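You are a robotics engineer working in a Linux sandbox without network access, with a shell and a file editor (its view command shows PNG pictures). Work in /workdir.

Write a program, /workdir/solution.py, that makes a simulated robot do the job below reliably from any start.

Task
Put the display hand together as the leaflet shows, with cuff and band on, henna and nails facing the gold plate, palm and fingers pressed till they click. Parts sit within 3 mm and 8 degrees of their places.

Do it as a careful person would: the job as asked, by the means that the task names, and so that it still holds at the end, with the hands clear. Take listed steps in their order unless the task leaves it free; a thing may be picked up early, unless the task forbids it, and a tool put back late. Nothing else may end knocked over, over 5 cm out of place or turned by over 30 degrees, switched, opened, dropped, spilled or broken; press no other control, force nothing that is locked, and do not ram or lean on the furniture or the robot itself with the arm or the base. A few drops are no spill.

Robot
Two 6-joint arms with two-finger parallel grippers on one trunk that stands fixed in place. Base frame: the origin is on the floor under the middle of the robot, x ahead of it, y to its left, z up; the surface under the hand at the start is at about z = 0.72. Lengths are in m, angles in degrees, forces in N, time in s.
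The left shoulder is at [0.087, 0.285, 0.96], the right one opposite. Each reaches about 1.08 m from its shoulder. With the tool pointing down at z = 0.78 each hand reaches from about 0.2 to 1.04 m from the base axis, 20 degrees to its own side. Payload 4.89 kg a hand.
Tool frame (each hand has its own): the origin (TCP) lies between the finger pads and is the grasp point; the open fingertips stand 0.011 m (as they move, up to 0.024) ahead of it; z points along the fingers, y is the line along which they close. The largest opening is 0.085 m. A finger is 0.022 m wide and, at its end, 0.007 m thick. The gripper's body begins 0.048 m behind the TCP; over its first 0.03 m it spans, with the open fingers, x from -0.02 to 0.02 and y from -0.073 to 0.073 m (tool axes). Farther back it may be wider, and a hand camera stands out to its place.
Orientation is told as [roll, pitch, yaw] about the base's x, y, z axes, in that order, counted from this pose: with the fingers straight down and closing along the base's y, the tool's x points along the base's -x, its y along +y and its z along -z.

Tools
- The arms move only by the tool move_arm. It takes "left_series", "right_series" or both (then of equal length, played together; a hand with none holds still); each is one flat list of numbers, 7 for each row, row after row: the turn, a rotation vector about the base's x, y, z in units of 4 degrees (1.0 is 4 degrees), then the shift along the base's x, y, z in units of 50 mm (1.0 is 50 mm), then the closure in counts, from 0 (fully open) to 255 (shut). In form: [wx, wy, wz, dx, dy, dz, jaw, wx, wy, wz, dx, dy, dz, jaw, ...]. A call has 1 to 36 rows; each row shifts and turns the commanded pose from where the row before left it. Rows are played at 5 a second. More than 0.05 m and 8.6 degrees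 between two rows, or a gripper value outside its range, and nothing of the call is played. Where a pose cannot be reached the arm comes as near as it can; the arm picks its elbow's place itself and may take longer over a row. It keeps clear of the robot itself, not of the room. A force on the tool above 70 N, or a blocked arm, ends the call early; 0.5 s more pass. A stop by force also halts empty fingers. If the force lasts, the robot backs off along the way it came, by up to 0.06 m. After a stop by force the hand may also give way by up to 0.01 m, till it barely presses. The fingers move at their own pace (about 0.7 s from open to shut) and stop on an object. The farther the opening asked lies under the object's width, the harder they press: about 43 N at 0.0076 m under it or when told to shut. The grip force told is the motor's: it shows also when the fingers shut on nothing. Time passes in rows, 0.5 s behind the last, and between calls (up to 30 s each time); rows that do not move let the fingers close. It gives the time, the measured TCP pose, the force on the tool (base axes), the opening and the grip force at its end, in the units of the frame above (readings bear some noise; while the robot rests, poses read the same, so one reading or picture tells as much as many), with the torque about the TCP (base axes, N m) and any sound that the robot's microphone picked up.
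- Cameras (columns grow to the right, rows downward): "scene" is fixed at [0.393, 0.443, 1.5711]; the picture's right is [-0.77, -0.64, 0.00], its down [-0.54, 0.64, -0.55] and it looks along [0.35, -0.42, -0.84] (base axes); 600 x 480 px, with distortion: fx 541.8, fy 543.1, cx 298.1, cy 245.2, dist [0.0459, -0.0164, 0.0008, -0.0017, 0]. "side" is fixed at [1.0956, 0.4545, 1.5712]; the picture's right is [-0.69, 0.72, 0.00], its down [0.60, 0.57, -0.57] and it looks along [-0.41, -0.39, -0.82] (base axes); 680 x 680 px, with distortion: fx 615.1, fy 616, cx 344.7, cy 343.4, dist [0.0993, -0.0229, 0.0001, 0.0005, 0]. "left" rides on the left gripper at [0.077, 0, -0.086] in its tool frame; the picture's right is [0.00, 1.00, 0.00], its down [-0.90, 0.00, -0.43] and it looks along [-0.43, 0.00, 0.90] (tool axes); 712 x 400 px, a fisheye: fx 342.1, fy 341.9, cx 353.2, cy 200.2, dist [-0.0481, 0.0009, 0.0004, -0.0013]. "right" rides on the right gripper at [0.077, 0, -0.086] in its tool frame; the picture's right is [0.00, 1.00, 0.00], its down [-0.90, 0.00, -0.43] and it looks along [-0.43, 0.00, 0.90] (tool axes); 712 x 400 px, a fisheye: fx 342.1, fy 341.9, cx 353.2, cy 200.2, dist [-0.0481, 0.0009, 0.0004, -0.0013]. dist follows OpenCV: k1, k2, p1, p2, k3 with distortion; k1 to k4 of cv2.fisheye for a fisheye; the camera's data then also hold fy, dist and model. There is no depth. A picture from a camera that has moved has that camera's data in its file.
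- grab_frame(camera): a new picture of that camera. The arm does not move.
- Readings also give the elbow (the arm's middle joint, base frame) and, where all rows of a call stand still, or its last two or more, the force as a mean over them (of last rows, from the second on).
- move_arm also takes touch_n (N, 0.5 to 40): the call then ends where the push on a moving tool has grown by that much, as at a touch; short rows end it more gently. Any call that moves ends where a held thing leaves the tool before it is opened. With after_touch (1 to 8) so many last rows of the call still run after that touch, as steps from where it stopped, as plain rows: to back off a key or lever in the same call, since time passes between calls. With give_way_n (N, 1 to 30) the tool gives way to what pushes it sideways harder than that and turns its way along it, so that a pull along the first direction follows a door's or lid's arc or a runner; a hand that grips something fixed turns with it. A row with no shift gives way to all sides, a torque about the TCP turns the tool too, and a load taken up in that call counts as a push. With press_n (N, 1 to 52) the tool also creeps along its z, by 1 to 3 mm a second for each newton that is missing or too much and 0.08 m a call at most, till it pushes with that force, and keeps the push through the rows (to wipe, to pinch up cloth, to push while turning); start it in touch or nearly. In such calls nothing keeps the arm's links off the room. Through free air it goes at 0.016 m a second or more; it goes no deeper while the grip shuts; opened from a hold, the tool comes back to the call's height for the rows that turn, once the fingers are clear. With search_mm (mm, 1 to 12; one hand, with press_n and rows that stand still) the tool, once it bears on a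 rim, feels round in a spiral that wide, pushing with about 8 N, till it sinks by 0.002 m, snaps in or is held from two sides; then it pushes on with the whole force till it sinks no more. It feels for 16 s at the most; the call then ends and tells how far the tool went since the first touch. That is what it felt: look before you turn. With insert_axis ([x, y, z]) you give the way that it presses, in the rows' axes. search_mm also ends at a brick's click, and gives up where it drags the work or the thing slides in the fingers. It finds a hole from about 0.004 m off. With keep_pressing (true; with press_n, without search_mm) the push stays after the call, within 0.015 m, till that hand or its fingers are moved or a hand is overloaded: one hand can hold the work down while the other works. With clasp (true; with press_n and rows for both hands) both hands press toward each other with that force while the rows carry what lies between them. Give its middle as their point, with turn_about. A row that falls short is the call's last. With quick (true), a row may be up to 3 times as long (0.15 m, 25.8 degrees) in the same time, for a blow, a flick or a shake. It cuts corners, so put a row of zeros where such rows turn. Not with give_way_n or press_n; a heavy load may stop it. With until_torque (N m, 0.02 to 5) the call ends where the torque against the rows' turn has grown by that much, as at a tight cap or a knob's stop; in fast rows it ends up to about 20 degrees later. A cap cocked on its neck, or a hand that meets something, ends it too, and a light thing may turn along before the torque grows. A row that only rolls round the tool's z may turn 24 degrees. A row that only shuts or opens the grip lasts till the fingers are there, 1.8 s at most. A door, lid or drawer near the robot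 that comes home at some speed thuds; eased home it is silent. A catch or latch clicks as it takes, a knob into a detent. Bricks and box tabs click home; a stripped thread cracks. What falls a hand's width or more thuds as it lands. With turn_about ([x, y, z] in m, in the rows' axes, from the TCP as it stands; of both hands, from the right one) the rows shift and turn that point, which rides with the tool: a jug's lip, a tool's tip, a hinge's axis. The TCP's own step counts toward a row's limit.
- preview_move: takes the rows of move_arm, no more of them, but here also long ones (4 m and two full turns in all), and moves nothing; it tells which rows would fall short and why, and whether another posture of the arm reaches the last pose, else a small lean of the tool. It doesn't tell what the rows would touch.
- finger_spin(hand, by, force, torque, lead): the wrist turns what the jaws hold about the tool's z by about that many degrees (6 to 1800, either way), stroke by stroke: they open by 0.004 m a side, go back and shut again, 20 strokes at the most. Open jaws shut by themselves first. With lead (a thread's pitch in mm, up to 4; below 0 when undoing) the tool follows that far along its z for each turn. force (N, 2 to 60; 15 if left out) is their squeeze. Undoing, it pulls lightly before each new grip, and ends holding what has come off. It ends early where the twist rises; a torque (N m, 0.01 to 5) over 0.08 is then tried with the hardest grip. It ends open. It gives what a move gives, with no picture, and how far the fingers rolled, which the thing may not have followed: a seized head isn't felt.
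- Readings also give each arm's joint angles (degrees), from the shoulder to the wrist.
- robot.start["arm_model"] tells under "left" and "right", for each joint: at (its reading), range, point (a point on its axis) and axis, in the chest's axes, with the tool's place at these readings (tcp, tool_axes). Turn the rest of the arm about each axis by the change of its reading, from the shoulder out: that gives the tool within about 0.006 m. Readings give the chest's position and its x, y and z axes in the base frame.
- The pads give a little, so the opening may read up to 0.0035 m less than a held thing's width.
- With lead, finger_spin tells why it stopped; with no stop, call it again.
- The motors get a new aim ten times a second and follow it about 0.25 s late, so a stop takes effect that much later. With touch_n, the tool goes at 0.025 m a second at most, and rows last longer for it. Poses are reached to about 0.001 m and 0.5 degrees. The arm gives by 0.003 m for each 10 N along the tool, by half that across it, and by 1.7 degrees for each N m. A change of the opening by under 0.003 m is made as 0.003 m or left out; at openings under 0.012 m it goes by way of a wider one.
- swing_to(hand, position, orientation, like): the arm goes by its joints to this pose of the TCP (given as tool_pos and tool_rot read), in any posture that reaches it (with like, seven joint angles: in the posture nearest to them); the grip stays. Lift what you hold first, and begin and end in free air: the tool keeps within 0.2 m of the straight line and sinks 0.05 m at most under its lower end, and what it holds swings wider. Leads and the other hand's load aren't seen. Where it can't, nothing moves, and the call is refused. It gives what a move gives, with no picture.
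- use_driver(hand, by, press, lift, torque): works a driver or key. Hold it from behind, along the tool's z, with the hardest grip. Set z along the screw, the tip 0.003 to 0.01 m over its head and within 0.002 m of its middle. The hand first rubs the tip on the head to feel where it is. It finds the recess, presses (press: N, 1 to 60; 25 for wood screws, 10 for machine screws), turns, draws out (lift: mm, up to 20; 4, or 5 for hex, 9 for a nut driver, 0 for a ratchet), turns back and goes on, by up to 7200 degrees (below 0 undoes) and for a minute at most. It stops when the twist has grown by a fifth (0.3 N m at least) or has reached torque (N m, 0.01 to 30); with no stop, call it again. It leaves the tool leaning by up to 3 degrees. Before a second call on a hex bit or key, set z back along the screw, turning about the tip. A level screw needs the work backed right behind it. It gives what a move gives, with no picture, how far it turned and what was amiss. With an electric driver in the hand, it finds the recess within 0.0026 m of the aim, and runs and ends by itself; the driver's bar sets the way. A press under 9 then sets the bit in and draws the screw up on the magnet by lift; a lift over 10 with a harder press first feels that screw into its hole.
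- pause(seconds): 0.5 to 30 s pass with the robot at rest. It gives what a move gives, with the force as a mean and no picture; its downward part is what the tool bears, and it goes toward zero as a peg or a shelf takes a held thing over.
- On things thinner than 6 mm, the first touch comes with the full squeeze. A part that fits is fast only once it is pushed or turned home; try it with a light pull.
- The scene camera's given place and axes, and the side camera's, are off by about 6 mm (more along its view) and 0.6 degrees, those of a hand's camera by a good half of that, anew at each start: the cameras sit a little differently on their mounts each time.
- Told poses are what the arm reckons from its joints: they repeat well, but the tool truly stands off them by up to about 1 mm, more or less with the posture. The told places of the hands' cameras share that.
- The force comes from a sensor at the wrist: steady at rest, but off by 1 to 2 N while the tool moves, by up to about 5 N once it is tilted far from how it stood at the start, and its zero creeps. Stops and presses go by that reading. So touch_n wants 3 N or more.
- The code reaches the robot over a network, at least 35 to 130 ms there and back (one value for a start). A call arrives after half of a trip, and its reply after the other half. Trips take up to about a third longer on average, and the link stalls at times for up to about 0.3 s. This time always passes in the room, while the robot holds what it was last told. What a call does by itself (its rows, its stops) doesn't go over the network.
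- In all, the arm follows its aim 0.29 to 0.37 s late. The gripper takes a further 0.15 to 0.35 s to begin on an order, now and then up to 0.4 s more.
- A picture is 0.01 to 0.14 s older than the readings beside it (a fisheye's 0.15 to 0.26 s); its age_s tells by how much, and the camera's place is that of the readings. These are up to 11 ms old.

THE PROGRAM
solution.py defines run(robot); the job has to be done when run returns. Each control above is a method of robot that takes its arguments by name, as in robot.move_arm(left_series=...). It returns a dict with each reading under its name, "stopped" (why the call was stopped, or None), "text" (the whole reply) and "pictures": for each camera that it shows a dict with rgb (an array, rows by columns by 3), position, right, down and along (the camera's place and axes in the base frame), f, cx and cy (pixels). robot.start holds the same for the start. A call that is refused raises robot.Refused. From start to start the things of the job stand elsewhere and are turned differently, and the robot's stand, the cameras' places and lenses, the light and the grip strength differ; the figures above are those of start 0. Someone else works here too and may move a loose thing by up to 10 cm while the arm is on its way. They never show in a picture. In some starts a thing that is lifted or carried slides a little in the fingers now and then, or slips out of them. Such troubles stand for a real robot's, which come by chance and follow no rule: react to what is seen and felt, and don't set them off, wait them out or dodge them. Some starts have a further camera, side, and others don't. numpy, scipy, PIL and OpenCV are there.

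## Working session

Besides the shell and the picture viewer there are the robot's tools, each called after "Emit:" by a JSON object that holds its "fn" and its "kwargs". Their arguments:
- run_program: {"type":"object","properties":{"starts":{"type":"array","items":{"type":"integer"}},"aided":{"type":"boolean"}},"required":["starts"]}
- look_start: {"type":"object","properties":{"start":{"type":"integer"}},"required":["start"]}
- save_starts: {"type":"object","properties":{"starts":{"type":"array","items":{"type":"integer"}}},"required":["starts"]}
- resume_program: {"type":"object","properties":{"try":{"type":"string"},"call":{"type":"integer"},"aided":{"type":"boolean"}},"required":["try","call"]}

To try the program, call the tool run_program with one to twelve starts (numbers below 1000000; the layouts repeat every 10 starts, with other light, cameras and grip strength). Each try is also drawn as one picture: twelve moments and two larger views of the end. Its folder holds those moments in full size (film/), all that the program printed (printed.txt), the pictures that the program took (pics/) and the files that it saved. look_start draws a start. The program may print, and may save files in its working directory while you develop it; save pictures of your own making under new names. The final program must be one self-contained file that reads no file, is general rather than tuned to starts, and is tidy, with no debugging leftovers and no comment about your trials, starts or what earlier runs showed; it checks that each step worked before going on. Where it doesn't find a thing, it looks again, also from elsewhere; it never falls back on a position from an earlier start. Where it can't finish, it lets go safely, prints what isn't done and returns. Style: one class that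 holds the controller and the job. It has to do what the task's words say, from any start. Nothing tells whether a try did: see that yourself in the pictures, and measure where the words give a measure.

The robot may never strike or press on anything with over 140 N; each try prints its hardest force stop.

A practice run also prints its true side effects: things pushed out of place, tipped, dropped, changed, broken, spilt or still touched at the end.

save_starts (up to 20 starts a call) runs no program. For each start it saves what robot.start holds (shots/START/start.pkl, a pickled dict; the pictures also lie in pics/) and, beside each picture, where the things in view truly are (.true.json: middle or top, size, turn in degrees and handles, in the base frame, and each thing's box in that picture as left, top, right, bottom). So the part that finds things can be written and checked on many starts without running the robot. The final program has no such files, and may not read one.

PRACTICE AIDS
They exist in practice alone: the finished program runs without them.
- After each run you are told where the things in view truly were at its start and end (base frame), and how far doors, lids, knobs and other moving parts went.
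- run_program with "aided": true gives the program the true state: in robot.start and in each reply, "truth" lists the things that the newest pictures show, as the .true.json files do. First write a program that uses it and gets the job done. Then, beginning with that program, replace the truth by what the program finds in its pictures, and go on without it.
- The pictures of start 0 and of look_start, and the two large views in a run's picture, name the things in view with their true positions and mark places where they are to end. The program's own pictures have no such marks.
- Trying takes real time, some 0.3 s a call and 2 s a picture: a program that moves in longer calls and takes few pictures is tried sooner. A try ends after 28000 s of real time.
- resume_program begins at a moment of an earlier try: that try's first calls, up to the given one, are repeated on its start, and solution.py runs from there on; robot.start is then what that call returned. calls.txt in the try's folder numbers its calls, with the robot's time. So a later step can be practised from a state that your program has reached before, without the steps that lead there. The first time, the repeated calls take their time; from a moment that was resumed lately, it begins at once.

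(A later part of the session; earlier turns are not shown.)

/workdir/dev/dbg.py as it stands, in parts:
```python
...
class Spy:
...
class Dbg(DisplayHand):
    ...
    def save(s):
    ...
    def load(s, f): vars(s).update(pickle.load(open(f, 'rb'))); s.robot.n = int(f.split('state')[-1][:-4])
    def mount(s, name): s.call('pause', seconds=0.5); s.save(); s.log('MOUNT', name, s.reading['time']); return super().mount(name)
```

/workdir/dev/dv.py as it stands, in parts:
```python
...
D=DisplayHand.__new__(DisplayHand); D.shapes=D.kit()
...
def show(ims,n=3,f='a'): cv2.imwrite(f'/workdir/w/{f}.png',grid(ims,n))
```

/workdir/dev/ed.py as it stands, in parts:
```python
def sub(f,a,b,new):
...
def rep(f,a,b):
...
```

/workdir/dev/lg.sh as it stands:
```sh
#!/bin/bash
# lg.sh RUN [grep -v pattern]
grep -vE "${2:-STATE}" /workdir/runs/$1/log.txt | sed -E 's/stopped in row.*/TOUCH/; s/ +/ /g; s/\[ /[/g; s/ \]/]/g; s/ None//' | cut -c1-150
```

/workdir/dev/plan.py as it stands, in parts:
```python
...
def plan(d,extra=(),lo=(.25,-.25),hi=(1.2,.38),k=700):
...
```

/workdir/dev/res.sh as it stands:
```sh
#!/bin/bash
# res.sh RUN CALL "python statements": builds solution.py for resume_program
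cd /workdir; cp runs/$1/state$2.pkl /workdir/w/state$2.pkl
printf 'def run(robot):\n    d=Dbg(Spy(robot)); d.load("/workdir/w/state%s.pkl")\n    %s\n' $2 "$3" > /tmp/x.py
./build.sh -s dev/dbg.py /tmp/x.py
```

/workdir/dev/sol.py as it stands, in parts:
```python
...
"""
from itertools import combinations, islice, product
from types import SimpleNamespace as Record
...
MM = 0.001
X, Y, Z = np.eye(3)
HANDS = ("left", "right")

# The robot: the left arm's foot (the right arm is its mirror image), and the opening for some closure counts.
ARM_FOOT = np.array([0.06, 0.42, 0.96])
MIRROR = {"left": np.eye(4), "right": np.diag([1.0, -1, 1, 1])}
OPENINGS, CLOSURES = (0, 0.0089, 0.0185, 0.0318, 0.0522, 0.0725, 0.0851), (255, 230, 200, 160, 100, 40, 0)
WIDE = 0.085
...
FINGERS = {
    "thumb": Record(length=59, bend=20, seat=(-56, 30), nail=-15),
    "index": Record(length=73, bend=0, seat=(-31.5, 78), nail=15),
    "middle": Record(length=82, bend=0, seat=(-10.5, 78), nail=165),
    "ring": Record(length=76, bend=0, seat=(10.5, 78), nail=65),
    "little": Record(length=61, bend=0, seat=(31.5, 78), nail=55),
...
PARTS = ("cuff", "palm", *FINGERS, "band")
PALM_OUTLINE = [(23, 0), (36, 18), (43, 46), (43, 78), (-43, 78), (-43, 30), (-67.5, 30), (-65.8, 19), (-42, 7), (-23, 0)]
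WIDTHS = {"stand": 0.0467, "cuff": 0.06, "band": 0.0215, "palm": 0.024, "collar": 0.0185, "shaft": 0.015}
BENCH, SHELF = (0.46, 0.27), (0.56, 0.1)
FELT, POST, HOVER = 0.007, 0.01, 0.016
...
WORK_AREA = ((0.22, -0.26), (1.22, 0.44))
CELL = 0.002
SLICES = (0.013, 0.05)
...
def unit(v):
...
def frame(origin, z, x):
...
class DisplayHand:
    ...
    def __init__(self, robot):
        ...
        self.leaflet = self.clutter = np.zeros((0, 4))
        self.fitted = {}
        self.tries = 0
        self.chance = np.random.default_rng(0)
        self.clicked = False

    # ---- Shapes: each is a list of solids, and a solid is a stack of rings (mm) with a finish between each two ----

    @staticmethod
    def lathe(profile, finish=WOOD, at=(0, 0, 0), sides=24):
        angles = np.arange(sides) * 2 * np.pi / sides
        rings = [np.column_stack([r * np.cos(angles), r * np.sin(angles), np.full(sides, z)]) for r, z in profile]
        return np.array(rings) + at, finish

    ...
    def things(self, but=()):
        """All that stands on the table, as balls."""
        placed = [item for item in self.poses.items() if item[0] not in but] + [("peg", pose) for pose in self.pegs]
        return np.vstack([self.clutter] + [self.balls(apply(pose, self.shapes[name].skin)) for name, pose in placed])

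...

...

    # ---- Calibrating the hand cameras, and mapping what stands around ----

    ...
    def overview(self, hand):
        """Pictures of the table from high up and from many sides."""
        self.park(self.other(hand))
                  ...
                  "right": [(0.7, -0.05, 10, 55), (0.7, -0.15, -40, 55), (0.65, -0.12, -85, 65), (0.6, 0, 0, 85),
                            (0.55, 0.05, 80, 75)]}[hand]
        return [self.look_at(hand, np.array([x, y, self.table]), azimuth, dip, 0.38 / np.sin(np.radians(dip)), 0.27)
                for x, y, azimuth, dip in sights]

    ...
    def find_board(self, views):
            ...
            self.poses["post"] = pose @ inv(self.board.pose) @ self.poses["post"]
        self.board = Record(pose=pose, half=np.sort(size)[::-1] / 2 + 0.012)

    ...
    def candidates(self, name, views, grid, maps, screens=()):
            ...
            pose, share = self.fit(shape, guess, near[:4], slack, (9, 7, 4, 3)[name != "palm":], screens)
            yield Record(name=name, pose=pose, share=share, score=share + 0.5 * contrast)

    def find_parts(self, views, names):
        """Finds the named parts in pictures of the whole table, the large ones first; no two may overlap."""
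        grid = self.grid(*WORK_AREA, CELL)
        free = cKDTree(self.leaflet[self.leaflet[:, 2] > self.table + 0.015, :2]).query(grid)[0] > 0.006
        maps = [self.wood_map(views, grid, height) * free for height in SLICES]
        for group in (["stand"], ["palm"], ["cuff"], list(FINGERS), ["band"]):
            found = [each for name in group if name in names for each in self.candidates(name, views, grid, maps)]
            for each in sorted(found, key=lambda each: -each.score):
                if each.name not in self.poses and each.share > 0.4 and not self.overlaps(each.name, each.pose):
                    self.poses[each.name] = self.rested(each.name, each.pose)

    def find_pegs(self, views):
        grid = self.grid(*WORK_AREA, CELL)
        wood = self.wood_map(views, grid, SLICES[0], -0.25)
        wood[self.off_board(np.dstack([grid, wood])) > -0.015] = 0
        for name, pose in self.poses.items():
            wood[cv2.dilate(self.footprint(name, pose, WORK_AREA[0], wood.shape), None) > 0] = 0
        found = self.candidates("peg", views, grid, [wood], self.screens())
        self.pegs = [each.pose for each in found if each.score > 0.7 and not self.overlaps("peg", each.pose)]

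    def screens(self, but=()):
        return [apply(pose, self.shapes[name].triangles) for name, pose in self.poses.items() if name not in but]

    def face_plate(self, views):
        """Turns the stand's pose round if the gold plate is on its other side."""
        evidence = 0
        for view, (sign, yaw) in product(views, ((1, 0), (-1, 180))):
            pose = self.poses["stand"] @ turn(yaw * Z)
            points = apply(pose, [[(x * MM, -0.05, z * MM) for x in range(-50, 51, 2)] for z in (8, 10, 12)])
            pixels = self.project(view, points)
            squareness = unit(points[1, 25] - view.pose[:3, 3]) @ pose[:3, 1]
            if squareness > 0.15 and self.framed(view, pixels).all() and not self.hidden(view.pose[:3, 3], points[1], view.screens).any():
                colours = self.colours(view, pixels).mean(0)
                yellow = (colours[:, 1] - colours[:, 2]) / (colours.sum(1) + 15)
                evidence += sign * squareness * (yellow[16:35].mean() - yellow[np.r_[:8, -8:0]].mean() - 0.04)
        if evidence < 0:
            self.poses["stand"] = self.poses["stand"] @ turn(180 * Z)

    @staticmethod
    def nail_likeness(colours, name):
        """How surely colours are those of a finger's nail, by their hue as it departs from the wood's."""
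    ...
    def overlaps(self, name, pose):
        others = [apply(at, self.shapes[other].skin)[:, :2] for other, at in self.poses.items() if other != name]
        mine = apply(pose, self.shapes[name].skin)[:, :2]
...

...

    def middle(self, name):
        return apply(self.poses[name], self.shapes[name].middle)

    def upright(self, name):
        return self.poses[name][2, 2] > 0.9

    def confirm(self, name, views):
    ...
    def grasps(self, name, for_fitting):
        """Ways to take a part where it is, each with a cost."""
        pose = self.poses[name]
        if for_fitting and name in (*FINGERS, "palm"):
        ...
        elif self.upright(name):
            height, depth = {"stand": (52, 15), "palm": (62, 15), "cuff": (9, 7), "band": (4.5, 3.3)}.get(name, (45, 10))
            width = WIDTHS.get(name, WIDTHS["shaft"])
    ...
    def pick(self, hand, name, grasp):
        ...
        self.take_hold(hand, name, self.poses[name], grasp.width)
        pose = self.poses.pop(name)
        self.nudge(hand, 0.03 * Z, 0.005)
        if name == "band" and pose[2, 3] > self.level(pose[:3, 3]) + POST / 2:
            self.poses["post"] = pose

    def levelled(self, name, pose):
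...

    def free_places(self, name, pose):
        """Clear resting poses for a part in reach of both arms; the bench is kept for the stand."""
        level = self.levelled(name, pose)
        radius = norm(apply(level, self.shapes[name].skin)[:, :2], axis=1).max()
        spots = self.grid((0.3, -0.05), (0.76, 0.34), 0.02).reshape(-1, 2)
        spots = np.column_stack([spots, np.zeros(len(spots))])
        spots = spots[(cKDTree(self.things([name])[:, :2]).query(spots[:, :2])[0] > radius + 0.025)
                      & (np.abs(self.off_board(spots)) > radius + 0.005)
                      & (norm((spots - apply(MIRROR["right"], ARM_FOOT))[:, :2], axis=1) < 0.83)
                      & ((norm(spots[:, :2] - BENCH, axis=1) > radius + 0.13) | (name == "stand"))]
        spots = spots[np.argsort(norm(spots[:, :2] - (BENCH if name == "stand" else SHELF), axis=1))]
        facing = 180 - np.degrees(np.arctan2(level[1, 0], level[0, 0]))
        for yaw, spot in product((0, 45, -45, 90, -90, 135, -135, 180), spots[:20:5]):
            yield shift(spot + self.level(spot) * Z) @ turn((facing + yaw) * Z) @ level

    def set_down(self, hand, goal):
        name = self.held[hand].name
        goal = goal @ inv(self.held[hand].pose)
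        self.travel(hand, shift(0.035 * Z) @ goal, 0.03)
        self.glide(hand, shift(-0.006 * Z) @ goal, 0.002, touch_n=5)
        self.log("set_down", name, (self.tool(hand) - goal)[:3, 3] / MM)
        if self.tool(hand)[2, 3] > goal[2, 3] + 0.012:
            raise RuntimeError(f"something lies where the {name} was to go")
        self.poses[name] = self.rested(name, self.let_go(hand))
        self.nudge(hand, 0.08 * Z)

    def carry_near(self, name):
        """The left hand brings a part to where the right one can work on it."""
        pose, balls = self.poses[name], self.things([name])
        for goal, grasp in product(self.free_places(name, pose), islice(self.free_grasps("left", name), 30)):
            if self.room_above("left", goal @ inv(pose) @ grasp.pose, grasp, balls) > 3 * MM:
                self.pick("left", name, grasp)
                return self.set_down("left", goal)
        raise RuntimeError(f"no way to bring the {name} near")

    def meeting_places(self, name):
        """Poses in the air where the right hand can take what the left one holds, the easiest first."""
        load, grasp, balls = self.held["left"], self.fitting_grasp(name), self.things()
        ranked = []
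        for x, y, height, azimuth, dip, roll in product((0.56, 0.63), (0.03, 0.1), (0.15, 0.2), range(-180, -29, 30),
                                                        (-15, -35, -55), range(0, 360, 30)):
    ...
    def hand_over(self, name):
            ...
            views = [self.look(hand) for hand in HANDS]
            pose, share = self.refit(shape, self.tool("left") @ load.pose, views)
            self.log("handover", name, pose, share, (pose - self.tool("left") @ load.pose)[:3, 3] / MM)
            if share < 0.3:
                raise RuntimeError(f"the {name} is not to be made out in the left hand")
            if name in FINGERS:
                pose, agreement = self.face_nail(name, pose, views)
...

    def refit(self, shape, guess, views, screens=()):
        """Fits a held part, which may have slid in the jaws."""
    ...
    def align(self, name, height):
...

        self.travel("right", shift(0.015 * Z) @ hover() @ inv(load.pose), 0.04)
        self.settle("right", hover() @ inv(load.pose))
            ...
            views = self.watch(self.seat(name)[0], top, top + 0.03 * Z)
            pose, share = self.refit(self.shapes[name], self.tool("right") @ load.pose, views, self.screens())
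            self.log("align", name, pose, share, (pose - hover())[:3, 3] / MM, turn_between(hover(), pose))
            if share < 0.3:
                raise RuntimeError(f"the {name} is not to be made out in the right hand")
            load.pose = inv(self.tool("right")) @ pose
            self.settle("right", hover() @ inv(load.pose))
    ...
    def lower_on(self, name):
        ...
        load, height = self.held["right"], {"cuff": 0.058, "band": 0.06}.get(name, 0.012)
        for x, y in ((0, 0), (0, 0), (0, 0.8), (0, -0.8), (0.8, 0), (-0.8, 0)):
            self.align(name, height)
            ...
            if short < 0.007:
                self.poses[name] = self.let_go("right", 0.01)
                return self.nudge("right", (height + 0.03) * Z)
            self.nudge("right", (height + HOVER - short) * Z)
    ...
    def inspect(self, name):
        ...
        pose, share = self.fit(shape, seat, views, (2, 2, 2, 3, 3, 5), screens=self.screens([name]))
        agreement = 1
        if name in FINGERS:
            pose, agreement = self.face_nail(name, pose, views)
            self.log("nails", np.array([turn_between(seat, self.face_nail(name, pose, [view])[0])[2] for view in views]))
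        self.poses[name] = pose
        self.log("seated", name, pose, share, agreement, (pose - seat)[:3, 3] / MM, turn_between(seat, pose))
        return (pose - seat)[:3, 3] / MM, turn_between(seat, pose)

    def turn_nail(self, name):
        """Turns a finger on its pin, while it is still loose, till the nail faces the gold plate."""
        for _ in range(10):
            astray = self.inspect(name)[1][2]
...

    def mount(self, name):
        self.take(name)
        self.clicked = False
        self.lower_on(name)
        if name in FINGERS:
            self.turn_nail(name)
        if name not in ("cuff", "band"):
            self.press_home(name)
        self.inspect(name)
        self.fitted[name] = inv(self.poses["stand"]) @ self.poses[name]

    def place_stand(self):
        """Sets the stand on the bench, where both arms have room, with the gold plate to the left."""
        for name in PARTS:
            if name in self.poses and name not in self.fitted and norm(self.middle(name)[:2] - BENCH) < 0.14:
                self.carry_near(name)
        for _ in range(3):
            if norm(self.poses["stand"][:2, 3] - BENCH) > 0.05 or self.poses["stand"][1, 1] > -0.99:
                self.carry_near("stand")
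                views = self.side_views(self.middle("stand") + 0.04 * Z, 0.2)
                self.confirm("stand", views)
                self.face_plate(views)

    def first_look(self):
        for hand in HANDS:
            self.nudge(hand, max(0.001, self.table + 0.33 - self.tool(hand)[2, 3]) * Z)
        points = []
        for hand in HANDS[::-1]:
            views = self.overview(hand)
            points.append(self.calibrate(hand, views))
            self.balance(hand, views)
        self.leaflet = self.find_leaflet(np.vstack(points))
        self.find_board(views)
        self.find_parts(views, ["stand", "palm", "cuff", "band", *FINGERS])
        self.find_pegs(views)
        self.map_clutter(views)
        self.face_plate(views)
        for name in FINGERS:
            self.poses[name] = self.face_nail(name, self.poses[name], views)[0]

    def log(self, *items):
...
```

View /workdir/w/a.png

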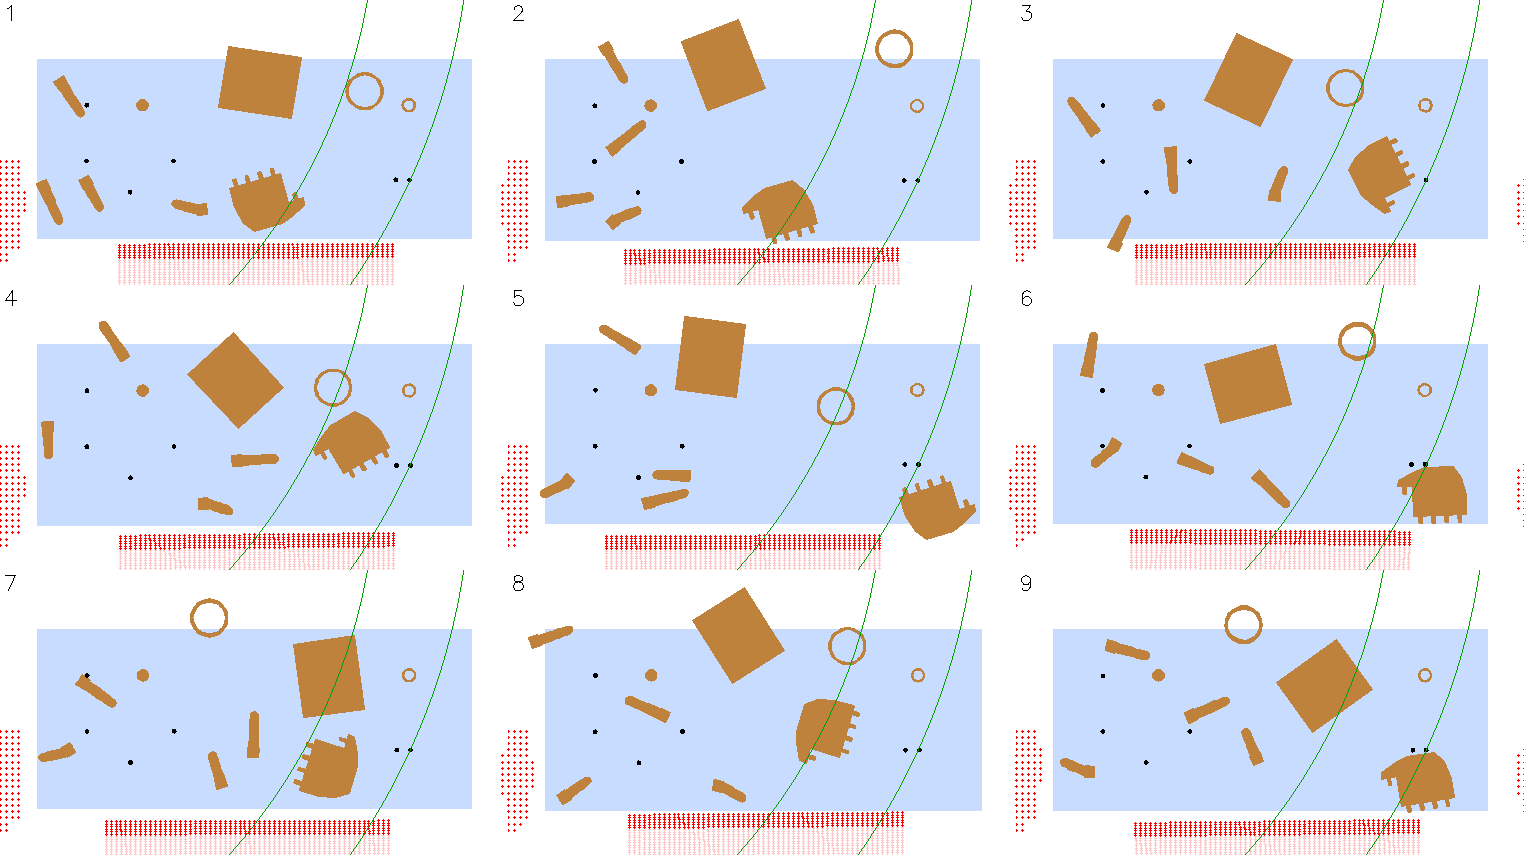

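```bash
cd /workdir/dev
python - <<'EOF'
from ed import *
sub('i_handle','    def free_places(','    def meeting_places','''    def free_places(self, name, pose):
        """Clear resting poses for a part in reach of both arms; the bench is kept for the stand."""
        level = self.levelled(name, pose)
        radius = norm(apply(level, self.shapes[name].skin)[:, :2], axis=1).max()
        spots = np.pad(self.grid((0.3, -0.05), (0.8, 0.34), 0.02).reshape(-1, 2), ((0, 0), (0, 1)))
        gaps = cKDTree(self.things([name])[:, :2]).query(spots[:, :2])[0] - radius
        costs = from_bench = norm(spots[:, :2] - BENCH, axis=1)
        clear = (gaps > 0.025) & (np.abs(self.off_board(spots)) > radius + 0.005) & (self.stretch("right", spots) < 0.83)
        if name != "stand":
            clear &= from_bench > radius + 0.14
            costs = norm(spots[:, :2] - SHELF, axis=1) - 5 * np.minimum(gaps, 0.06)
        spots = spots[clear][np.argsort(costs[clear])]
        facing = 180 - np.degrees(np.arctan2(level[1, 0], level[0, 0]))
        for yaw, spot in product((0, 45, -45, 90, -90, 135, -135, 180), spots[:20:5]):
            yield shift(spot + self.level(spot) * Z) @ turn((facing + yaw) * Z) @ level

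    def set_down(self, hand, goal):
        name = self.held[hand].name
        goal = goal @ inv(self.held[hand].pose)
        self.travel(hand, shift(0.05 * Z) @ goal, 0.04)
        self.glide(hand, shift(-0.01 * Z) @ goal, 0.002, touch_n=5)
        self.log("set_down", name, (self.tool(hand) - goal)[:3, 3] / MM)
        self.poses[name] = self.rested(name, self.let_go(hand))
        self.nudge(hand, 0.08 * Z)

    def carry_near(self, name):
        """The left hand brings a part to where the right one can work on it."""
        grasps = self.left_grasps(name, 30)
        pose, balls = self.poses[name], self.things([name])
        for goal, grasp in product(self.free_places(name, pose), grasps):
            if self.room_above("left", goal @ inv(pose) @ grasp.pose, grasp, balls) > 3 * MM:
                self.pick("left", name, grasp)
                return self.set_down("left", goal)
        raise RuntimeError(f"no way to bring the {name} near")

    def put_away(self, hand):
        """Sets down what a hand holds at any clear place."""
        load, balls = self.held[hand], self.things()
        grasp = Record(width=load.width, opening=load.width + 0.014)
        self.park(self.other(hand))
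        for goal in self.free_places(load.name, frame((0, 0, 0), -Z, -X) @ load.pose):
            if self.room_above(hand, goal @ inv(load.pose), grasp, balls) > 3 * MM:
                return self.set_down(hand, goal)
        raise RuntimeError(f"no place to set the {load.name} down")

''')
sub('i_handle','    def refit(',None,'''    def refit(self, hand, views):
        """Measures the part in a hand, which may have slid or swung in the jaws."""
        load, tool = self.held[hand], self.tool(hand)
        fits = []
        for swing, slide in ((0, 0), (7, 0), (-7, 0), (16, 0), (-16, 0), (0, 0.007), (0, -0.007)):
            guess = tool @ turn(swing * Y, 0.016 * Z) @ load.pose @ shift(slide * Z)
            fits.append(self.fit(self.shapes[load.name], guess, views, (5,) * 6, (12, 8, 5, 3), self.screens()))
        pose, share = fits[np.argmax([share + 0.03 * (number == 0) for number, (_, share) in enumerate(fits)])]
        self.log("refit", load.name, pose, np.array([each[1] for each in fits]), (pose - tool @ load.pose)[:3, 3] / MM)
        if share < 0.35:
            raise RuntimeError(f"the {load.name} is not to be made out in the {hand} hand")
        return pose

    def take(self, name):
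        """Gets a part into the right hand, the way it is to be fitted."""
        for _ in range(4):
            grasp = next(self.free_grasps("right", name, True), None) if self.upright(name) else None
            if grasp:
                return self.pick("right", name, grasp)
            grasp = self.left_grasps(name, 1)[0]
            if grasp.direct:
                self.pick("left", name, grasp)
                return self.hand_over(name)
            self.carry_near(name)
        raise RuntimeError(f"no way to take the {name}")

    # ---- Getting at a part that lies too far away or too close to something ----

    def left_grasps(self, name, count):
        """Some grasps for the left hand; till there is one, the part is drawn nearer and into the open."""
        for _ in range(8):
            grasps = list(islice(self.free_grasps("left", name), count))
            if grasps:
                return grasps
            self.park("right")
            stroke = next(self.strokes(name), None)
            if stroke:
                self.drag(*stroke)
            else:
                self.pull_board()
            self.survey()
        raise RuntimeError(f"the {name} stays out of reach")

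    def strokes(self, name):
        """Ways to drag a part under the fingertips, the best first: the tool's pose as it touches, and the shift."""
        skin, balls = apply(self.place(name), self.shapes[name].skin), self.things([name])
        low = cKDTree(balls[balls[:, 2] < skin[:, 2].max() + 0.01, :2])
        top = skin[skin[:, 2] > skin[:, 2].max() - 1.5 * MM]
        cover = cKDTree(top).query_ball_point(top, 0.008, return_length=True)
        top = top[cover > 0.6 * cover.max()]
        presses = []
        for contact in top[::len(top) // 150 + 1]:
            across = heading(self.bearing("left", contact) - 90)
            poses = (self.pinch(contact, across, Z, lean, 0, 0) for lean in (35, 45, 55, 62))
            presses += islice(((contact, pose) for pose in poses if self.posture("left", shift(0.03 * Z) @ pose)), 1)

        def unease(way):
            gap = low.query((skin + way)[::4, :2])[0].min()
            return max(self.stretch("left", skin.mean(0) + way) - 0.85, 0) + 0.5 * max(0.04 - gap, 0), gap

        before, tightest = unease(np.zeros(3))
        ranked = []
        for azimuth in range(0, 360, 10):
            for length in np.arange(0.005, 0.125, 0.005):
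                after, gap = unease(length * heading(azimuth))
                if gap < min(tightest - MM, 0.005):
                    break
                for contact, pose in presses:
                    off_centre = norm((contact - skin.mean(0) - 0.012 * heading(azimuth))[:2])
                    gain = before - after - length * (0.05 + 300 * off_centre * length)
                    ranked.append((gain, pose, length * heading(azimuth)))
        for gain, pose, way in sorted(ranked, key=lambda each: -each[0])[:2000]:
            stops = (shift(share * way + rise * Z) @ pose for share, rise in product((0, 0.5, 1), (0, 0.03)))
            if gain > MM and all(self.room("left", stop, 0, balls) > 2 * MM for stop in stops):
                yield pose, way

    def drag(self, pose, way):
        self.grip("left", 0)
        self.travel("left", shift(0.03 * Z) @ pose)
        self.glide("left", shift(-0.005 * Z) @ pose, 0.002, touch_n=4)
        self.log("drag", (self.tool("left") - pose)[:3, 3] / MM, way / MM, self.force("left"))
        self.nudge("left", -0.004 * Z)
        self.nudge("left", way, 0.005)
        self.log("dragged", (self.tool("left") - pose)[:3, 3] / MM, self.force("left"))
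        self.nudge("left", 0.035 * Z)

    def pull_board(self):
        """Draws the board a little nearer by the band's post, without taking it out of its place."""
        leeway = 0.042 - norm((self.board.pose - self.board.home)[:3, 3])
        grasp = next(self.free_grasps("left", "post"), None)
        if leeway < 0.005 or not grasp:
            raise RuntimeError("the board can't be drawn nearer")
        self.grip("left", grasp.opening)
        self.travel("left", shift(0.04 * Z) @ grasp.pose)
        self.glide("left", grasp.pose, 0.004, touch_n=7)
        self.take_hold("left", "post", self.poses["post"], grasp.width)
        self.nudge("left", -leeway * heading(self.bearing("left", grasp.pose[:3, 3]) - 8), 0.003)
        self.log("pulled", leeway, (self.tool("left") - grasp.pose)[:3, 3] / MM, self.force("left"))
        self.let_go("left")
        self.nudge("left", 0.05 * Z)

''')
rep('i_handle','''    def middle(self, name):
        return apply(self.poses[name], self.shapes[name].middle)

    def upright(self, name):
        return self.poses[name][2, 2] > 0.9
''','''    def place(self, name):
        if name not in self.poses:
            raise RuntimeError(f"the {name} is not to be seen")
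        return self.poses[name]

    def middle(self, name):
        return apply(self.place(name), self.shapes[name].middle)

    def upright(self, name):
        return self.place(name)[2, 2] > 0.9
''')
rep('i_handle','''each with a cost."""
        pose = self.poses[name]''','''each with a cost."""
        pose = self.place(name)''')
rep('i_handle','''height, depth = {"stand": (52, 15), "palm": (62, 15), "cuff": (9, 7), "band": (4.5, 3.3)}.get(name, (45, 10))''','''height, depth = HOLDS.get(name, (45, 10))''')
rep('a_head','''"band": 0.0215, "palm": 0.024, "collar": 0.0185, "shaft": 0.015}''','''"band": 0.0215, "post": 0.02, "palm": 0.024, "collar": 0.018, "shaft": 0.015}
HOLDS = {"stand": (52, 15), "palm": (62, 15), "cuff": (9, 7), "band": (4.5, 3.3), "post": (-4, 4)}''')
rep('i_handle','''            pose, share = self.refit(shape, self.tool("left") @ load.pose, views)
            self.log("handover", name, pose, share, (pose - self.tool("left") @ load.pose)[:3, 3] / MM)
            if share < 0.3:
                raise RuntimeError(f"the {name} is not to be made out in the left hand")
''','''            pose = self.refit("left", views)
''')
rep('k_job','''            pose, share = self.refit(self.shapes[name], self.tool("right") @ load.pose, views, self.screens())
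            self.log("align", name, pose, share, (pose - hover())[:3, 3] / MM, turn_between(hover(), pose))
            if share < 0.3:
                raise RuntimeError(f"the {name} is not to be made out in the right hand")
''','''            pose = self.refit("right", views)
            self.log("align", name, (pose - hover())[:3, 3] / MM, turn_between(hover(), pose))
''')
rep('k_job','''        self.travel("right", shift(0.015 * Z) @ hover() @ inv(load.pose), 0.04)''','''        if self.miss("right", hover() @ inv(load.pose)) > 0.02:
            self.park("left")
            self.travel("right", shift(0.015 * Z) @ hover() @ inv(load.pose), 0.04)''')
rep('k_job','''                self.poses[name] = self.let_go("right", 0.01)
                return self.nudge''','''                self.fitted.append(name)
                self.poses[name] = self.let_go("right", 0.01)
                return self.nudge''')
rep('k_job','''        for x, y in ((0, 0), (0, 0), (0, 0.8)''','''        self.clicked = False
        for x, y in ((0, 0), (0, 0), (0, 0.8)''')
rep('b_init','self.fitted = {}','self.fitted = []')
rep('g_look','''    # ---- Calibrating''','''    @staticmethod
    def stretch(hand, points):
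        return norm((points - apply(MIRROR[hand], ARM_FOOT))[..., :2], axis=-1)

    # ---- Calibrating''')
rep('g_look','''                            (0.55, 0.05, 80, 75)]}[hand]
''','''                            (0.55, 0.05, 80, 75)]}[hand]
        sights = sights + self.chance.uniform(-1, 1, np.shape(sights)) * [0.02, 0.02, 10, 2] * min(self.tries, 3)
''')
rep('g_look','"""Pictures of the table from high up and from many sides."""','"""Pictures of the table from high up and from many sides; from other places with each further try."""')
rep('h_find','''        self.board = Record(pose=pose, half=np.sort(size)[::-1] / 2 + 0.012)''','''        self.board = Record(pose=pose, half=np.sort(size)[::-1] / 2 + 0.012, home=self.board.home if self.board else pose)''')
rep('h_find','''in self.poses.items() if other != name]''','''in self.poses.items()
                  if other != name and (name, other) != ("band", "post")]''')
sub('h_find','    def find_parts(','    def find_pegs','''    def find_parts(self, views, names):
        """Finds the named parts in pictures of the whole table, the large ones first; no two may overlap."""
        grid = self.grid(*WORK_AREA, CELL)
        free = cKDTree(self.leaflet[self.leaflet[:, 2] > self.table + 0.015, :2]).query(grid)[0] > 0.006
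        maps = [self.wood_map(views, grid, height) * free for height in SLICES]
        for group in (["stand"], ["palm"], ["cuff"], list(FINGERS), ["band"]):
            found = [each for name in group if name in names for each in self.candidates(name, views, grid, maps)]
            for each in sorted(found, key=lambda each: -each.score):
                if each.name not in self.poses and each.share > 0.4 and not self.overlaps(each.name, each.pose):
                    self.poses[each.name] = self.rested(each.name, each.pose)
                    self.log("found", each.name, each.pose, each.share, each.score)

    def find_stand(self, views, before):
        """Finds the stand, first where it was. The parts on it have gone along."""
        if "stand" in before:
            screens = [apply(before[name], self.shapes[name].triangles) for name in self.fitted]
            pose, share = self.fit(self.shapes["stand"], before["stand"], views, (4, 4, 0.01, 0.01, 0.01, 4), screens=screens)
            self.log("stand", "stand", pose, share)
            if share > 0.45:
                self.poses["stand"] = pose
        if "stand" not in self.poses:
            self.find_parts(views, ["stand"])
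            self.face_plate(views)
        for name in self.fitted:
            self.poses[name] = self.poses["stand"] @ inv(before["stand"]) @ before[name]

    def survey(self, views=None):
        """Finds everything on the table anew."""
        views = views or self.overview("left")
        self.find_board(views)
        before, self.poses = self.poses, {name: self.poses[name] for name in self.poses.keys() & {"post"}}
        try:
            self.find_stand(views, before)
        except RuntimeError:
            self.poses = before
            raise
        self.find_parts(views, [name for name in PARTS if name not in self.fitted])
        self.note_post()
        self.find_pegs(views)
        self.map_clutter(views)

    def note_post(self):
        """A band that lies raised tells where its post is."""
        if "band" in self.poses and POST / 2 < self.poses["band"][2, 3] - self.level(self.middle("band")) < 2 * POST:
            self.poses["post"] = shift(self.poses["band"][:3, 3])

''')
rep('h_find','''            pose = self.poses["stand"] @ turn(yaw * Z)''','''            pose = self.place("stand") @ turn(yaw * Z)''')
rep('h_find','''            yield Record(name=name, pose=pose, share=share, score=share + 0.5 * contrast)''','''            agreement = 0
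            if name in FINGERS and share > 0.5:
                pose, agreement = self.face_nail(name, pose, near[:4])
            yield Record(name=name, pose=pose, share=share, score=share + 0.5 * contrast + 0.15 * agreement)''')
rep('i_handle','''        pose = self.poses.pop(name)
        self.nudge(hand, 0.03 * Z, 0.005)
        if name == "band" and pose[2, 3] > self.level(pose[:3, 3]) + POST / 2:
            self.poses["post"] = pose
''','''        self.note_post()
        del self.poses[name]
        self.nudge(hand, 0.03 * Z, 0.005)
''')
sub('k_job','        agreement = 1\n','    def turn_nail','''        agreement = 1
        if name in FINGERS:
            pose, agreement = self.face_nail(name, pose, views)
            self.log("nails", np.array([turn_between(seat, self.face_nail(name, pose, [view])[0])[2] for view in views]))
        self.log("seated", name, pose, share, agreement, (pose - seat)[:3, 3] / MM, turn_between(seat, pose))
        if share < 0.35 or agreement < 0.4:
            raise RuntimeError(f"the {name} is not to be seen on its seat")
        self.poses[name] = pose
        return (pose - seat)[:3, 3] / MM, turn_between(seat, pose)

''')
sub('k_job','    def mount(',None,'''    def mount(self, name):
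        if name not in self.fitted:
            self.take(name)
            self.lower_on(name)
        if name in FINGERS and not self.clicked:
            self.turn_nail(name)
        if name in (*FINGERS, "palm") and not self.clicked:
            self.press_home(name)
        off, turned = map(norm, self.inspect(name))
        if off > 3 or turned > 8:
            raise RuntimeError(f"the {name} sits {off:.1f} mm and {turned:.0f} degrees off its place")

    # ---- The job ----

    def first_look(self):
        for hand in HANDS:
            self.nudge(hand, max(0.001, self.table + 0.33 - self.tool(hand)[2, 3]) * Z)
        points = []
        for hand in HANDS[::-1]:
            views = self.overview(hand)
            points.append(self.calibrate(hand, views))
            self.balance(hand, views)
        self.leaflet = self.find_leaflet(np.vstack(points))
        self.survey(views)

    def lay_out(self):
        """Sets the stand on the bench, gold plate to the left, and fetches what the built hand would bar the way to."""
        for name in PARTS:
            if norm(self.middle(name)[:2] - BENCH) < 0.14:
                self.carry_near(name)
        for _ in range(3):
            if norm(self.middle("stand")[:2] - BENCH) > 0.05 or self.poses["stand"][1, 1] > -0.99:
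                self.carry_near("stand")
                views = self.side_views(self.middle("stand") + 0.04 * Z, 0.2)
                self.confirm("stand", views)
                self.face_plate(views)
        for name in (*FINGERS, "band"):
            if self.stretch("left", self.middle(name)) > 0.88:
                self.carry_near(name)

    def free_hands(self):
        """Backs both hands off whatever they were at, and sets down what they carry."""
        self.call("pause", seconds=1.5)
        for hand in HANDS[::-1]:
            load = self.held[hand]
            if load and (load.name in self.poses or self.held[self.other(hand)]):
                self.held[hand] = None
            if not self.held[hand] and self.closure[hand] == CLOSURES[0] and self.width(hand) > 0.003:
                self.grip(hand, self.width(hand) + 0.01)
            if self.tool(hand)[2, 3] < self.table + 0.3:
                self.nudge(hand, -0.07 * self.tool(hand)[:3, 2], touch_n=15)
        for hand in HANDS:
            if self.held[hand]:
                self.put_away(hand)

    def withdraw(self):
        for hand in HANDS:
            self.park(hand)

    def attempt(self, step, *recovery):
        """Tries a step till it works, with the recovery between the tries. Tells whether it did."""
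        for self.tries in range(TRIES):
            try:
                for action in (*recovery, step) if self.tries else (step,):
                    action()
                return True
            except (RuntimeError, self.robot.Refused) as trouble:
                print(f"Trouble: {trouble}.")
                self.log("TROUBLE", trouble)
        return False

    def run(self):
        steps = {"finding the parts": self.first_look, "laying them out": self.lay_out,
                 **{f"fitting the {name}": partial(self.mount, name) for name in PARTS}}
        for title, step in list(steps.items()):
            if not self.attempt(step, self.free_hands, self.withdraw, self.survey):
                print(f"Not done: {', '.join(steps)}.")
                self.attempt(self.free_hands)
                break
            del steps[title]
        self.attempt(self.withdraw, self.free_hands)

    def log(self, *items):
        pass
''')
rep('a_head','from itertools','from functools import partial\nfrom itertools')
rep('a_head','HANDS = ("left", "right")','HANDS = ("left", "right")\nTRIES = 7')
open('/workdir/src/z_run.py','w').write('''

def run(robot):
    DisplayHand(robot).run()
''')
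s=open('dbg.py').read()
s=s[:s.index("    def mount(s, name)")]+'''    def attempt(s, step, *rec):
        if rec: s.reading = s.robot.pause(seconds=0.5); s.save(); s.log('STEP', getattr(step, 'args', None) or step.__name__, s.reading['time'], round(_t.time() - T0))
        return super().attempt(step, *rec)
    def go(s, names):
        for n in names:
            if not s.attempt(partial(s.mount, n), s.free_hands, s.withdraw, s.survey): break
T0 = _t.time()
def run(robot): Dbg(Spy(robot)).run()
'''
open('dbg.py','w').write('\n\n'+s)
EOF
cat > sim.py <<'EOF'
"""Kinematic dry run of the planner on the surveyed layouts."""
from dv import *
from plan import plan
class Sim(DisplayHand):
    def init(s,verbose):
        s.robot=Record(Refused=KeyError); s.verbose=verbose; s.fitted=[]; s.board.home=s.board.pose; s.T={h:frame((.6,y,1.08),-Z,-X) for h,y in zip(HANDS,(.4,-.2))}; s.W=dict.fromkeys(HANDS,WIDE); s.reading={'stopped':None}; s.out=[]; s.note_post(); s.sync(); s.nrows=0; s.closure=dict.fromkeys(HANDS,0.)
    def sync(s):
        for h in HANDS:
            p=s.posture(h,s.T[h])
            if p: s.reading[h+'_joint angles']=[0,p.wrist[0],0,0,0,*p.wrist[1:]]
            else: s.out.append('!nopost-'+h)
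    def tool(s,h): return s.T[h].copy()
    def width(s,h): return s.W[h]
    def force(s,h): return np.zeros(3)
    def call(s,*a,**k): pass
    def play(s,h,rows,**g):
        for r in rows: s.T[h]=shift(np.array(r[3:6])*.05)@turn(np.array(r[:3])*4,s.T[h][:3,3])@s.T[h]
        s.nrows+=len(rows); s.sync(); return True
    def allowed(s,h,p): return True
    def grip(s,h,o): s.W[h]=min(o,WIDE); s.clicked|=bool(o==0 and s.pressing)
    pressing=False
    def press_home(s,n): s.pressing=True; super().press_home(n); s.pressing=False
    def take_hold(s,h,n,pose,w): s.W[h]=w; s.held[h]=Record(name=n,pose=inv(s.T[h])@pose,width=w)
    def look(s,h): return Record(pose=s.T[h]@s.mounts[h],screens=np.zeros((0,3,3)))
    def confirm(s,n,v): pass
    def face_plate(s,v): pass
    def fit(s,sh,g,*a,**k): return g,1
    rolled=()
    def face_nail(s,n,p,v):
        if n not in s.rolled and n not in ('thumb','middle'): s.rolled=(*s.rolled,n); p=p@turn(s.chance.uniform(-180,180)*Z)
        return p,1
    def survey(s,v=None): pass
    def first_look(s): pass
    def side_views(s,*a):
        V=super().side_views(*a); ang=np.degrees(np.arccos(unit(V[0].pose[:2,2])@unit(V[1].pose[:2,2])))
        if ang<48: s.out.append(f'!angle{ang:.0f}')
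        return V
    def strokes(s,n): s.cur=n; return super().strokes(n)
    def drag(s,pose,way): s.out.append(f'drag-{s.cur}{(way[:2]/MM).round()}lean{np.degrees(np.arccos(-pose[2,2])):.0f}'); super().drag(pose,way); s.poses[s.cur]=shift(way)@s.poses[s.cur]
    def pull_board(s):
        super().pull_board(); M=shift(-(0.042 - norm((s.board.pose - s.board.home)[:3, 3]))*heading(-27)); s.out.append('PULL')
        for n in s.poses:
            if s.off_board(s.middle(n))<0: s.poses[n]=M@s.poses[n]
        s.pegs=[M@p for p in s.pegs]; s.board.pose=M@s.board.pose
    def pick(s,h,n,g): s.out.append(f'{h[0]}:{n}({np.degrees(np.arccos(-g.pose[2,2].clip(-1,1))):.0f},{g.gap/MM:.0f})'); super().pick(h,n,g)
    def log(s,*a):
        if a[0]=='TROUBLE': s.out.append('!!'+str(a[1])); s.verbose and __import__('traceback').print_exc(limit=-4)
import sol; sol.TRIES=2; sol.print=lambda *a:0
if __name__=='__main__':
  for k in map(int,sys.argv[1:]):
    d,S,T=pickle.load(open(f'/tmp/sv{k%10}.pkl','rb')); d.__class__=Sim; d.shapes=D.shapes; d.init(len(sys.argv)==2); d.chance=np.random.default_rng(k); t0=time.time()
    if k>=10:
        for n in ('stand',*PARTS):
            if n in ('band','middle') or d.chance.random()<.5: continue
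            for _ in range(30):
                P=shift(d.chance.uniform(.03,.1)*heading(d.chance.uniform(0,360)))@turn(d.chance.uniform(-40,40)*Z,d.middle(n))@d.poses[n]; sk=apply(P,d.shapes[n].skin)
                if cKDTree(d.things([n])[:,:2]).query(sk[:,:2])[0].min()>.005 and np.ptp(d.level(sk))==0 and sk[:,0].max()<1.14:
                    P=shift(sk.mean(0)*[1,1,0]+d.level(sk[0])*Z)@d.levelled(n,P); d.poses[n]=P; break
    im=plan(d); d.run(); print(k,len(d.fitted),f'{time.time()-t0:.0f}s',d.nrows,' '.join(d.out),flush=True); show([im,plan(d)],2,'c')
EOF
cd ..; ./build.sh; cd dev; (python sim.py 0 1 2 3 4 > /tmp/a.txt 2>&1 & python sim.py 5 6 7 8 9 > /tmp/b.txt 2>&1; wait); cat /tmp/a.txt /tmp/b.txt
```

```text
0 3 11s 1695 l:index(1,50) l:stand(0,50) l:band(40,24) l:cuff(0,50) r:cuff(0,20) l:palm(9,22) l:thumb(2,9) PULL drag-index[-17. -10.]lean35 !!the board can't be drawn nearer !nopost-left !!no clear way for the left arm !nopost-left !!no clear way for the left arm !nopost-left !!no clear way for the left arm
1 5 10s 2170 l:stand(0,50) l:band(32,26) l:cuff(11,49) r:cuff(0,39) l:palm(2,22) l:thumb(1,19) l:index(2,38) r:middle(1,50) PULL !!the board can't be drawn nearer !!the board can't be drawn nearer
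2 8 10s 3023 l:stand(0,50) l:band(39,24) l:cuff(21,42) r:cuff(0,50) l:palm(0,15) l:thumb(2,16) l:index(11,6) r:middle(1,42) l:ring(3,22) l:little(2,23) r:band(0,29)
3 1 4s 869 l:stand(0,50) l:band(31,31) l:cuff(0,38) r:cuff(0,50) PULL !!the board can't be drawn nearer !!the board can't be drawn nearer
4 0 12s 702 l:stand(0,50) l:band(39,34) l:cuff(11,28) PULL drag-cuff[-3.  9.]lean35 !!the board can't be drawn nearer !nopost-left !!no clear way for the left arm !nopost-left !!no clear way for the left arm !nopost-left !!no clear way for the left arm
5 1 5s 981 l:index(8,37) l:stand(0,50) l:band(32,50) l:cuff(2,50) r:cuff(0,50) PULL !!the board can't be drawn nearer !!the board can't be drawn nearer
6 0 4s 873 l:index(2,13) l:stand(0,50) l:ring(3,49) l:band(31,41) l:cuff(11,50) PULL !!the board can't be drawn nearer !!the board can't be drawn nearer
7 0 13s 650 l:stand(10,50) l:band(32,50) l:cuff(9,50) PULL drag-cuff[-5. -2.]lean35 !!the board can't be drawn nearer !nopost-left !!no clear way for the left arm !nopost-left !!no clear way for the left arm !nopost-left !!no clear way for the left arm
8 3 7s 1715 l:index(1,50) l:stand(0,50) l:band(39,25) l:cuff(0,29) r:cuff(0,50) l:palm(11,50) l:thumb(3,8) PULL !!the board can't be drawn nearer !!the board can't be drawn nearer
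9 0 12s 597 l:stand(0,50) l:band(31,50) l:cuff(10,50) PULL !!the board can't be drawn nearer !!the board can't be drawn nearer
```

```bash
cd /workdir/dev && cat > t10.py <<'EOF'
from sim import *
class Stop(Exception): pass
def strokes(s,n): s.cur=n; raise Stop
Sim.strokes=strokes
for k in map(int,sys.argv[1:]):
    d,S,T=pickle.load(open(f'/tmp/sv{k%10}.pkl','rb')); d.__class__=Sim; d.shapes=D.shapes; d.init(False)
    try: d.run()
    except Stop: pass
    n=d.cur; G=list(d.grasps(n,False)); balls=d.things([n])
    print(k,n,d.middle(n),d.poses[n][2],len(G),sum(d.posture('left',g.pose) is not None for g in G),'head',max(d.headroom(g.pose,g.width) for g in G),np.sort([d.room_above('left',g.pose,g,balls) for g in G])[-3:]/MM)
    print(next(DisplayHand.strokes(d,n),None))
EOF
python t10.py 0 1 3 4 6
```

```text
0 index [0.38 0.11 0.72] [ 0.    1.   -0.03  0.72] 96 96 head -0.006546212197257706 [-1000. -1000. -1000.]
None
1 ring [ 0.46 -0.07  0.74] [-0.    1.   -0.05  0.74] 96 96 head 0.011486480606337057 [-0.73 -0.73 -0.73]
None
3 palm [ 0.97 -0.02  0.74] [ 0.01  1.   -0.01  0.74] 6 0 head 0.02325355165857712 [-1000. -1000. -1000.]
None
4 cuff [0.38 0.11 0.72] [-0.   -0.    1.    0.71] 264 245 head -0.007999999999993457 [-1000. -1000. -1000.]
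None
6 cuff [0.3  0.21 0.72] [-0.    0.    1.    0.71] 264 151 head -0.007999999999993346 [-1000. -1000. -1000.]
None
```

```bash
cd /workdir/dev && python - <<'EOF'
s=open('sim.py').read()
s=s.replace("    def strokes(s,n)","    def set_down(s,h,g): n=s.held[h].name; super().set_down(h,g); s.poses[n]=g; s.out.append(f'@{g[0,3]:.2f},{g[1,3]:.2f}')\n    def strokes(s,n)")
s=s.replace("if __name__","""def why(d,h,pose,w,but):
    out={}
    for n in [*d.poses,'clutter','pegs']:
        if n in but: continue
        b=d.clutter if n=='clutter' else d.balls(np.vstack([apply(p,d.shapes['peg'].skin) for p in d.pegs])) if n=='pegs' else d.balls(apply(d.poses[n],d.shapes[n].skin))
        g=d.room(h,pose,w,b)
        if g<.004: out[n]=(round(g/MM,1),round(d.box_gap(pose,d.gripper_boxes(w),b)/MM,1))
    return {k:tuple(map(float,v)) for k,v in out.items()}
if __name__""")
open('sim.py','w').write(s)
EOF
cat >> t10.py <<'EOF'
    for g in G[:24:4]:
        if d.posture('left',g.pose): print(why(d,'left',g.pose,g.opening,[n]))
    c=d.middle(n)+.012*Z; p=d.pinch(c,heading(d.bearing('left',c)-90),Z,45,0,0); print(p,c)
EOF
python t10.py 1 3
```

```text
1 ring [ 0.46 -0.07  0.74] [-0.    1.   -0.05  0.74] 96 96 head 0.011486480606337057 [-0.73 -0.73 -0.73]
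None
{'clutter': (-14.2, -14.2)}
{'clutter': (-16.4, -16.4)}
{'clutter': (-14.2, -14.2)}
{'clutter': (-16.4, -16.4)}
{'clutter': (-13.7, -13.7)}
{'clutter': (-16.2, -16.2)}
[[ 0.45 -0.77  0.45  0.46]
 [-0.55 -0.64 -0.55 -0.06]
 [ 0.71  0.   -0.71  0.77]
 [ 0.    0.    0.    1.  ]] [ 0.46 -0.07  0.75]
3 palm [ 0.97 -0.02  0.74] [ 0.01  1.   -0.01  0.74] 6 0 head 0.02325355165857712 [-1000. -1000. -1000.]
None
[[ 0.64 -0.44  0.64  0.97]
 [-0.31 -0.9  -0.31 -0.02]
 [ 0.71  0.   -0.71  0.78]
 [ 0.    0.    0.    1.  ]] [ 0.97 -0.02  0.75]
```

```bash
cd /workdir/dev && python - <<'EOF'
from sim import *
st=pickle.load(open('/workdir/shots/0/start.pkl','rb')); m=st['arm_model']['left']; print({k:(v['range'] if isinstance(v,dict) and 'range' in v else '') for k,v in m.items()} if 'joints' not in m else [j['range'] for j in m['joints']])
for lean in (0,10,20,30,35,40,45,50,55,62,70):
    o=[]
    for roll in (0,160):
        R=frame((0,0,0),heading(-27,90-lean),-heading(-27))@turn(roll*Z); pt=np.append(np.clip(-10*R[2,:2],-1,1)*(.011,.0075),D.tip(0))
        for z in (.751,.781):
            o.append(max(r for r in np.arange(.8,1.2,.002) if D.posture('left',shift(np.array([.06,.42,z])+r*heading(-27))@R@shift(-pt))))
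    print(lean,(np.array(o)*1000).round())
ims=[]
for s in (1,5):
    d,S,T=pickle.load(open(f'/tmp/sv{s}.pkl','rb')); c=d.clutter[len(d.leaflet):]; c=c[c[:,0]<.6]; print(c.min(0)*1000,c.max(0)*1000,T['pile'])
EOF
```

```text
{'at': '', 'range': '', 'point': '', 'axis': '', 'slides': '', 'tcp': '', 'tool_axes': ''}Traceback (most recent call last):
  File "<stdin>", line 8, in <module>
ValueError: max() iterable argument is empty
```

```bash
cd /workdir/dev && python - <<'EOF'
from sim import *
st=pickle.load(open('/workdir/shots/0/start.pkl','rb')); m=st['arm_model']['left']; print(m['range'])
for lean in (0,10,20,30,35,40,45,50,55,62,70):
    o=[]
    for roll in (0,150,-150):
        R=frame((0,0,0),heading(-27,90-lean),-heading(-27))@turn(roll*Z); pt=np.append(np.clip(-10*R[2,:2],-1,1)*(.011,.0075),D.tip(0))
        f=lambda r,z:D.posture('left',shift(np.array([.06,.42,z])+r*heading(-27))@R@shift(-pt))
        r=max([r for r in np.arange(.8,1.2,.002) if f(r,.751)],default=0)
        o+=[int(r*1000),f(r,.751).wrist.round() if r else '',int(D.headroom.__func__(Record(bodies=D.bodies,table=0),R@shift(-pt),0)*1000)]
    print(lean,*o)
ims=[]
for s in (1,5):
    d,S,T=pickle.load(open(f'/tmp/sv{s}.pkl','rb')); c=d.clutter[len(d.leaflet):]; c=c[c[:,0]<.6]; print(c.min(0)*1000,c.max(0)*1000,T['pile'])
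EOF
```

```text
[[-170.0, 170.0], [-95.0, 112.0], [0.0, 0.0], [2.0, 164.0], [-66.0, 273.0], [-170.0, 170.0], [-175.0, 175.0]]
0 922 [-0. 90. -8.] 0 922 [  -0.   90. -158.] 0 922 [ -0.  90. 142.] 0
10 956 [-10.  89.  -8.] 0 954 [ -10.   89. -158.] 0 954 [-10.  89. 142.] 0
20 998 [-20.  87.  -8.] 0 996 [ -20.   87. -158.] 0 996 [-20.  87. 142.] 0
30 1034 [-30.  86.  -7.] 0 1032 [ -30.   86. -157.] 0 1032 [-30.  86. 143.] 0
35 1048 [-35.  85.  -7.] 0 1046 [ -35.   85. -157.] 0 1046 [-35.  85. 143.] 0
40 1060 [-40.  84.  -7.] 0 1060 [ -40.   85. -157.] 0 1060 [-40.  84. 143.] 0
45 1070 [-45.  84.  -6.] 0 1070 [ -45.   84. -156.] 0 1070 [-45.  84. 144.] 0
50 1078 [-50.  83.  -6.] 0 1078 [ -50.   83. -156.] 0 1078 [-50.  83. 144.] 0
55 1084 [-55.  83.  -5.] -10 1082 [ -55.   83. -155.] 0 1082 [-55.  83. 145.] 0
62 1084 [-62.  82.  -4.] -27 1084 [ -62.   82. -154.] -3 1084 [-62.  82. 146.] -3
70 1080 [-70.  81.  -3.] -46 1080 [ -70.   81. -153.] -13 1080 [-70.  81. 147.] -13
[ 250. -160.  740.    8.] [420.   0. 775.   8.] {'name': 'teal pile', 'centre': [0.321, -0.088, 0.77], 'size': [0.163, 0.178, 0.02], 'yaw': 0.0, 'tilt': 0, 'foot_top_z': [0.76, 0.78]}
[ 250. -160.  740.    8.] [410.   0. 775.   8.] {'name': 'teal pile', 'centre': [0.321, -0.088, 0.77], 'size': [0.163, 0.178, 0.02], 'yaw': 0.0, 'tilt': 0, 'foot_top_z': [0.76, 0.78]}
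```

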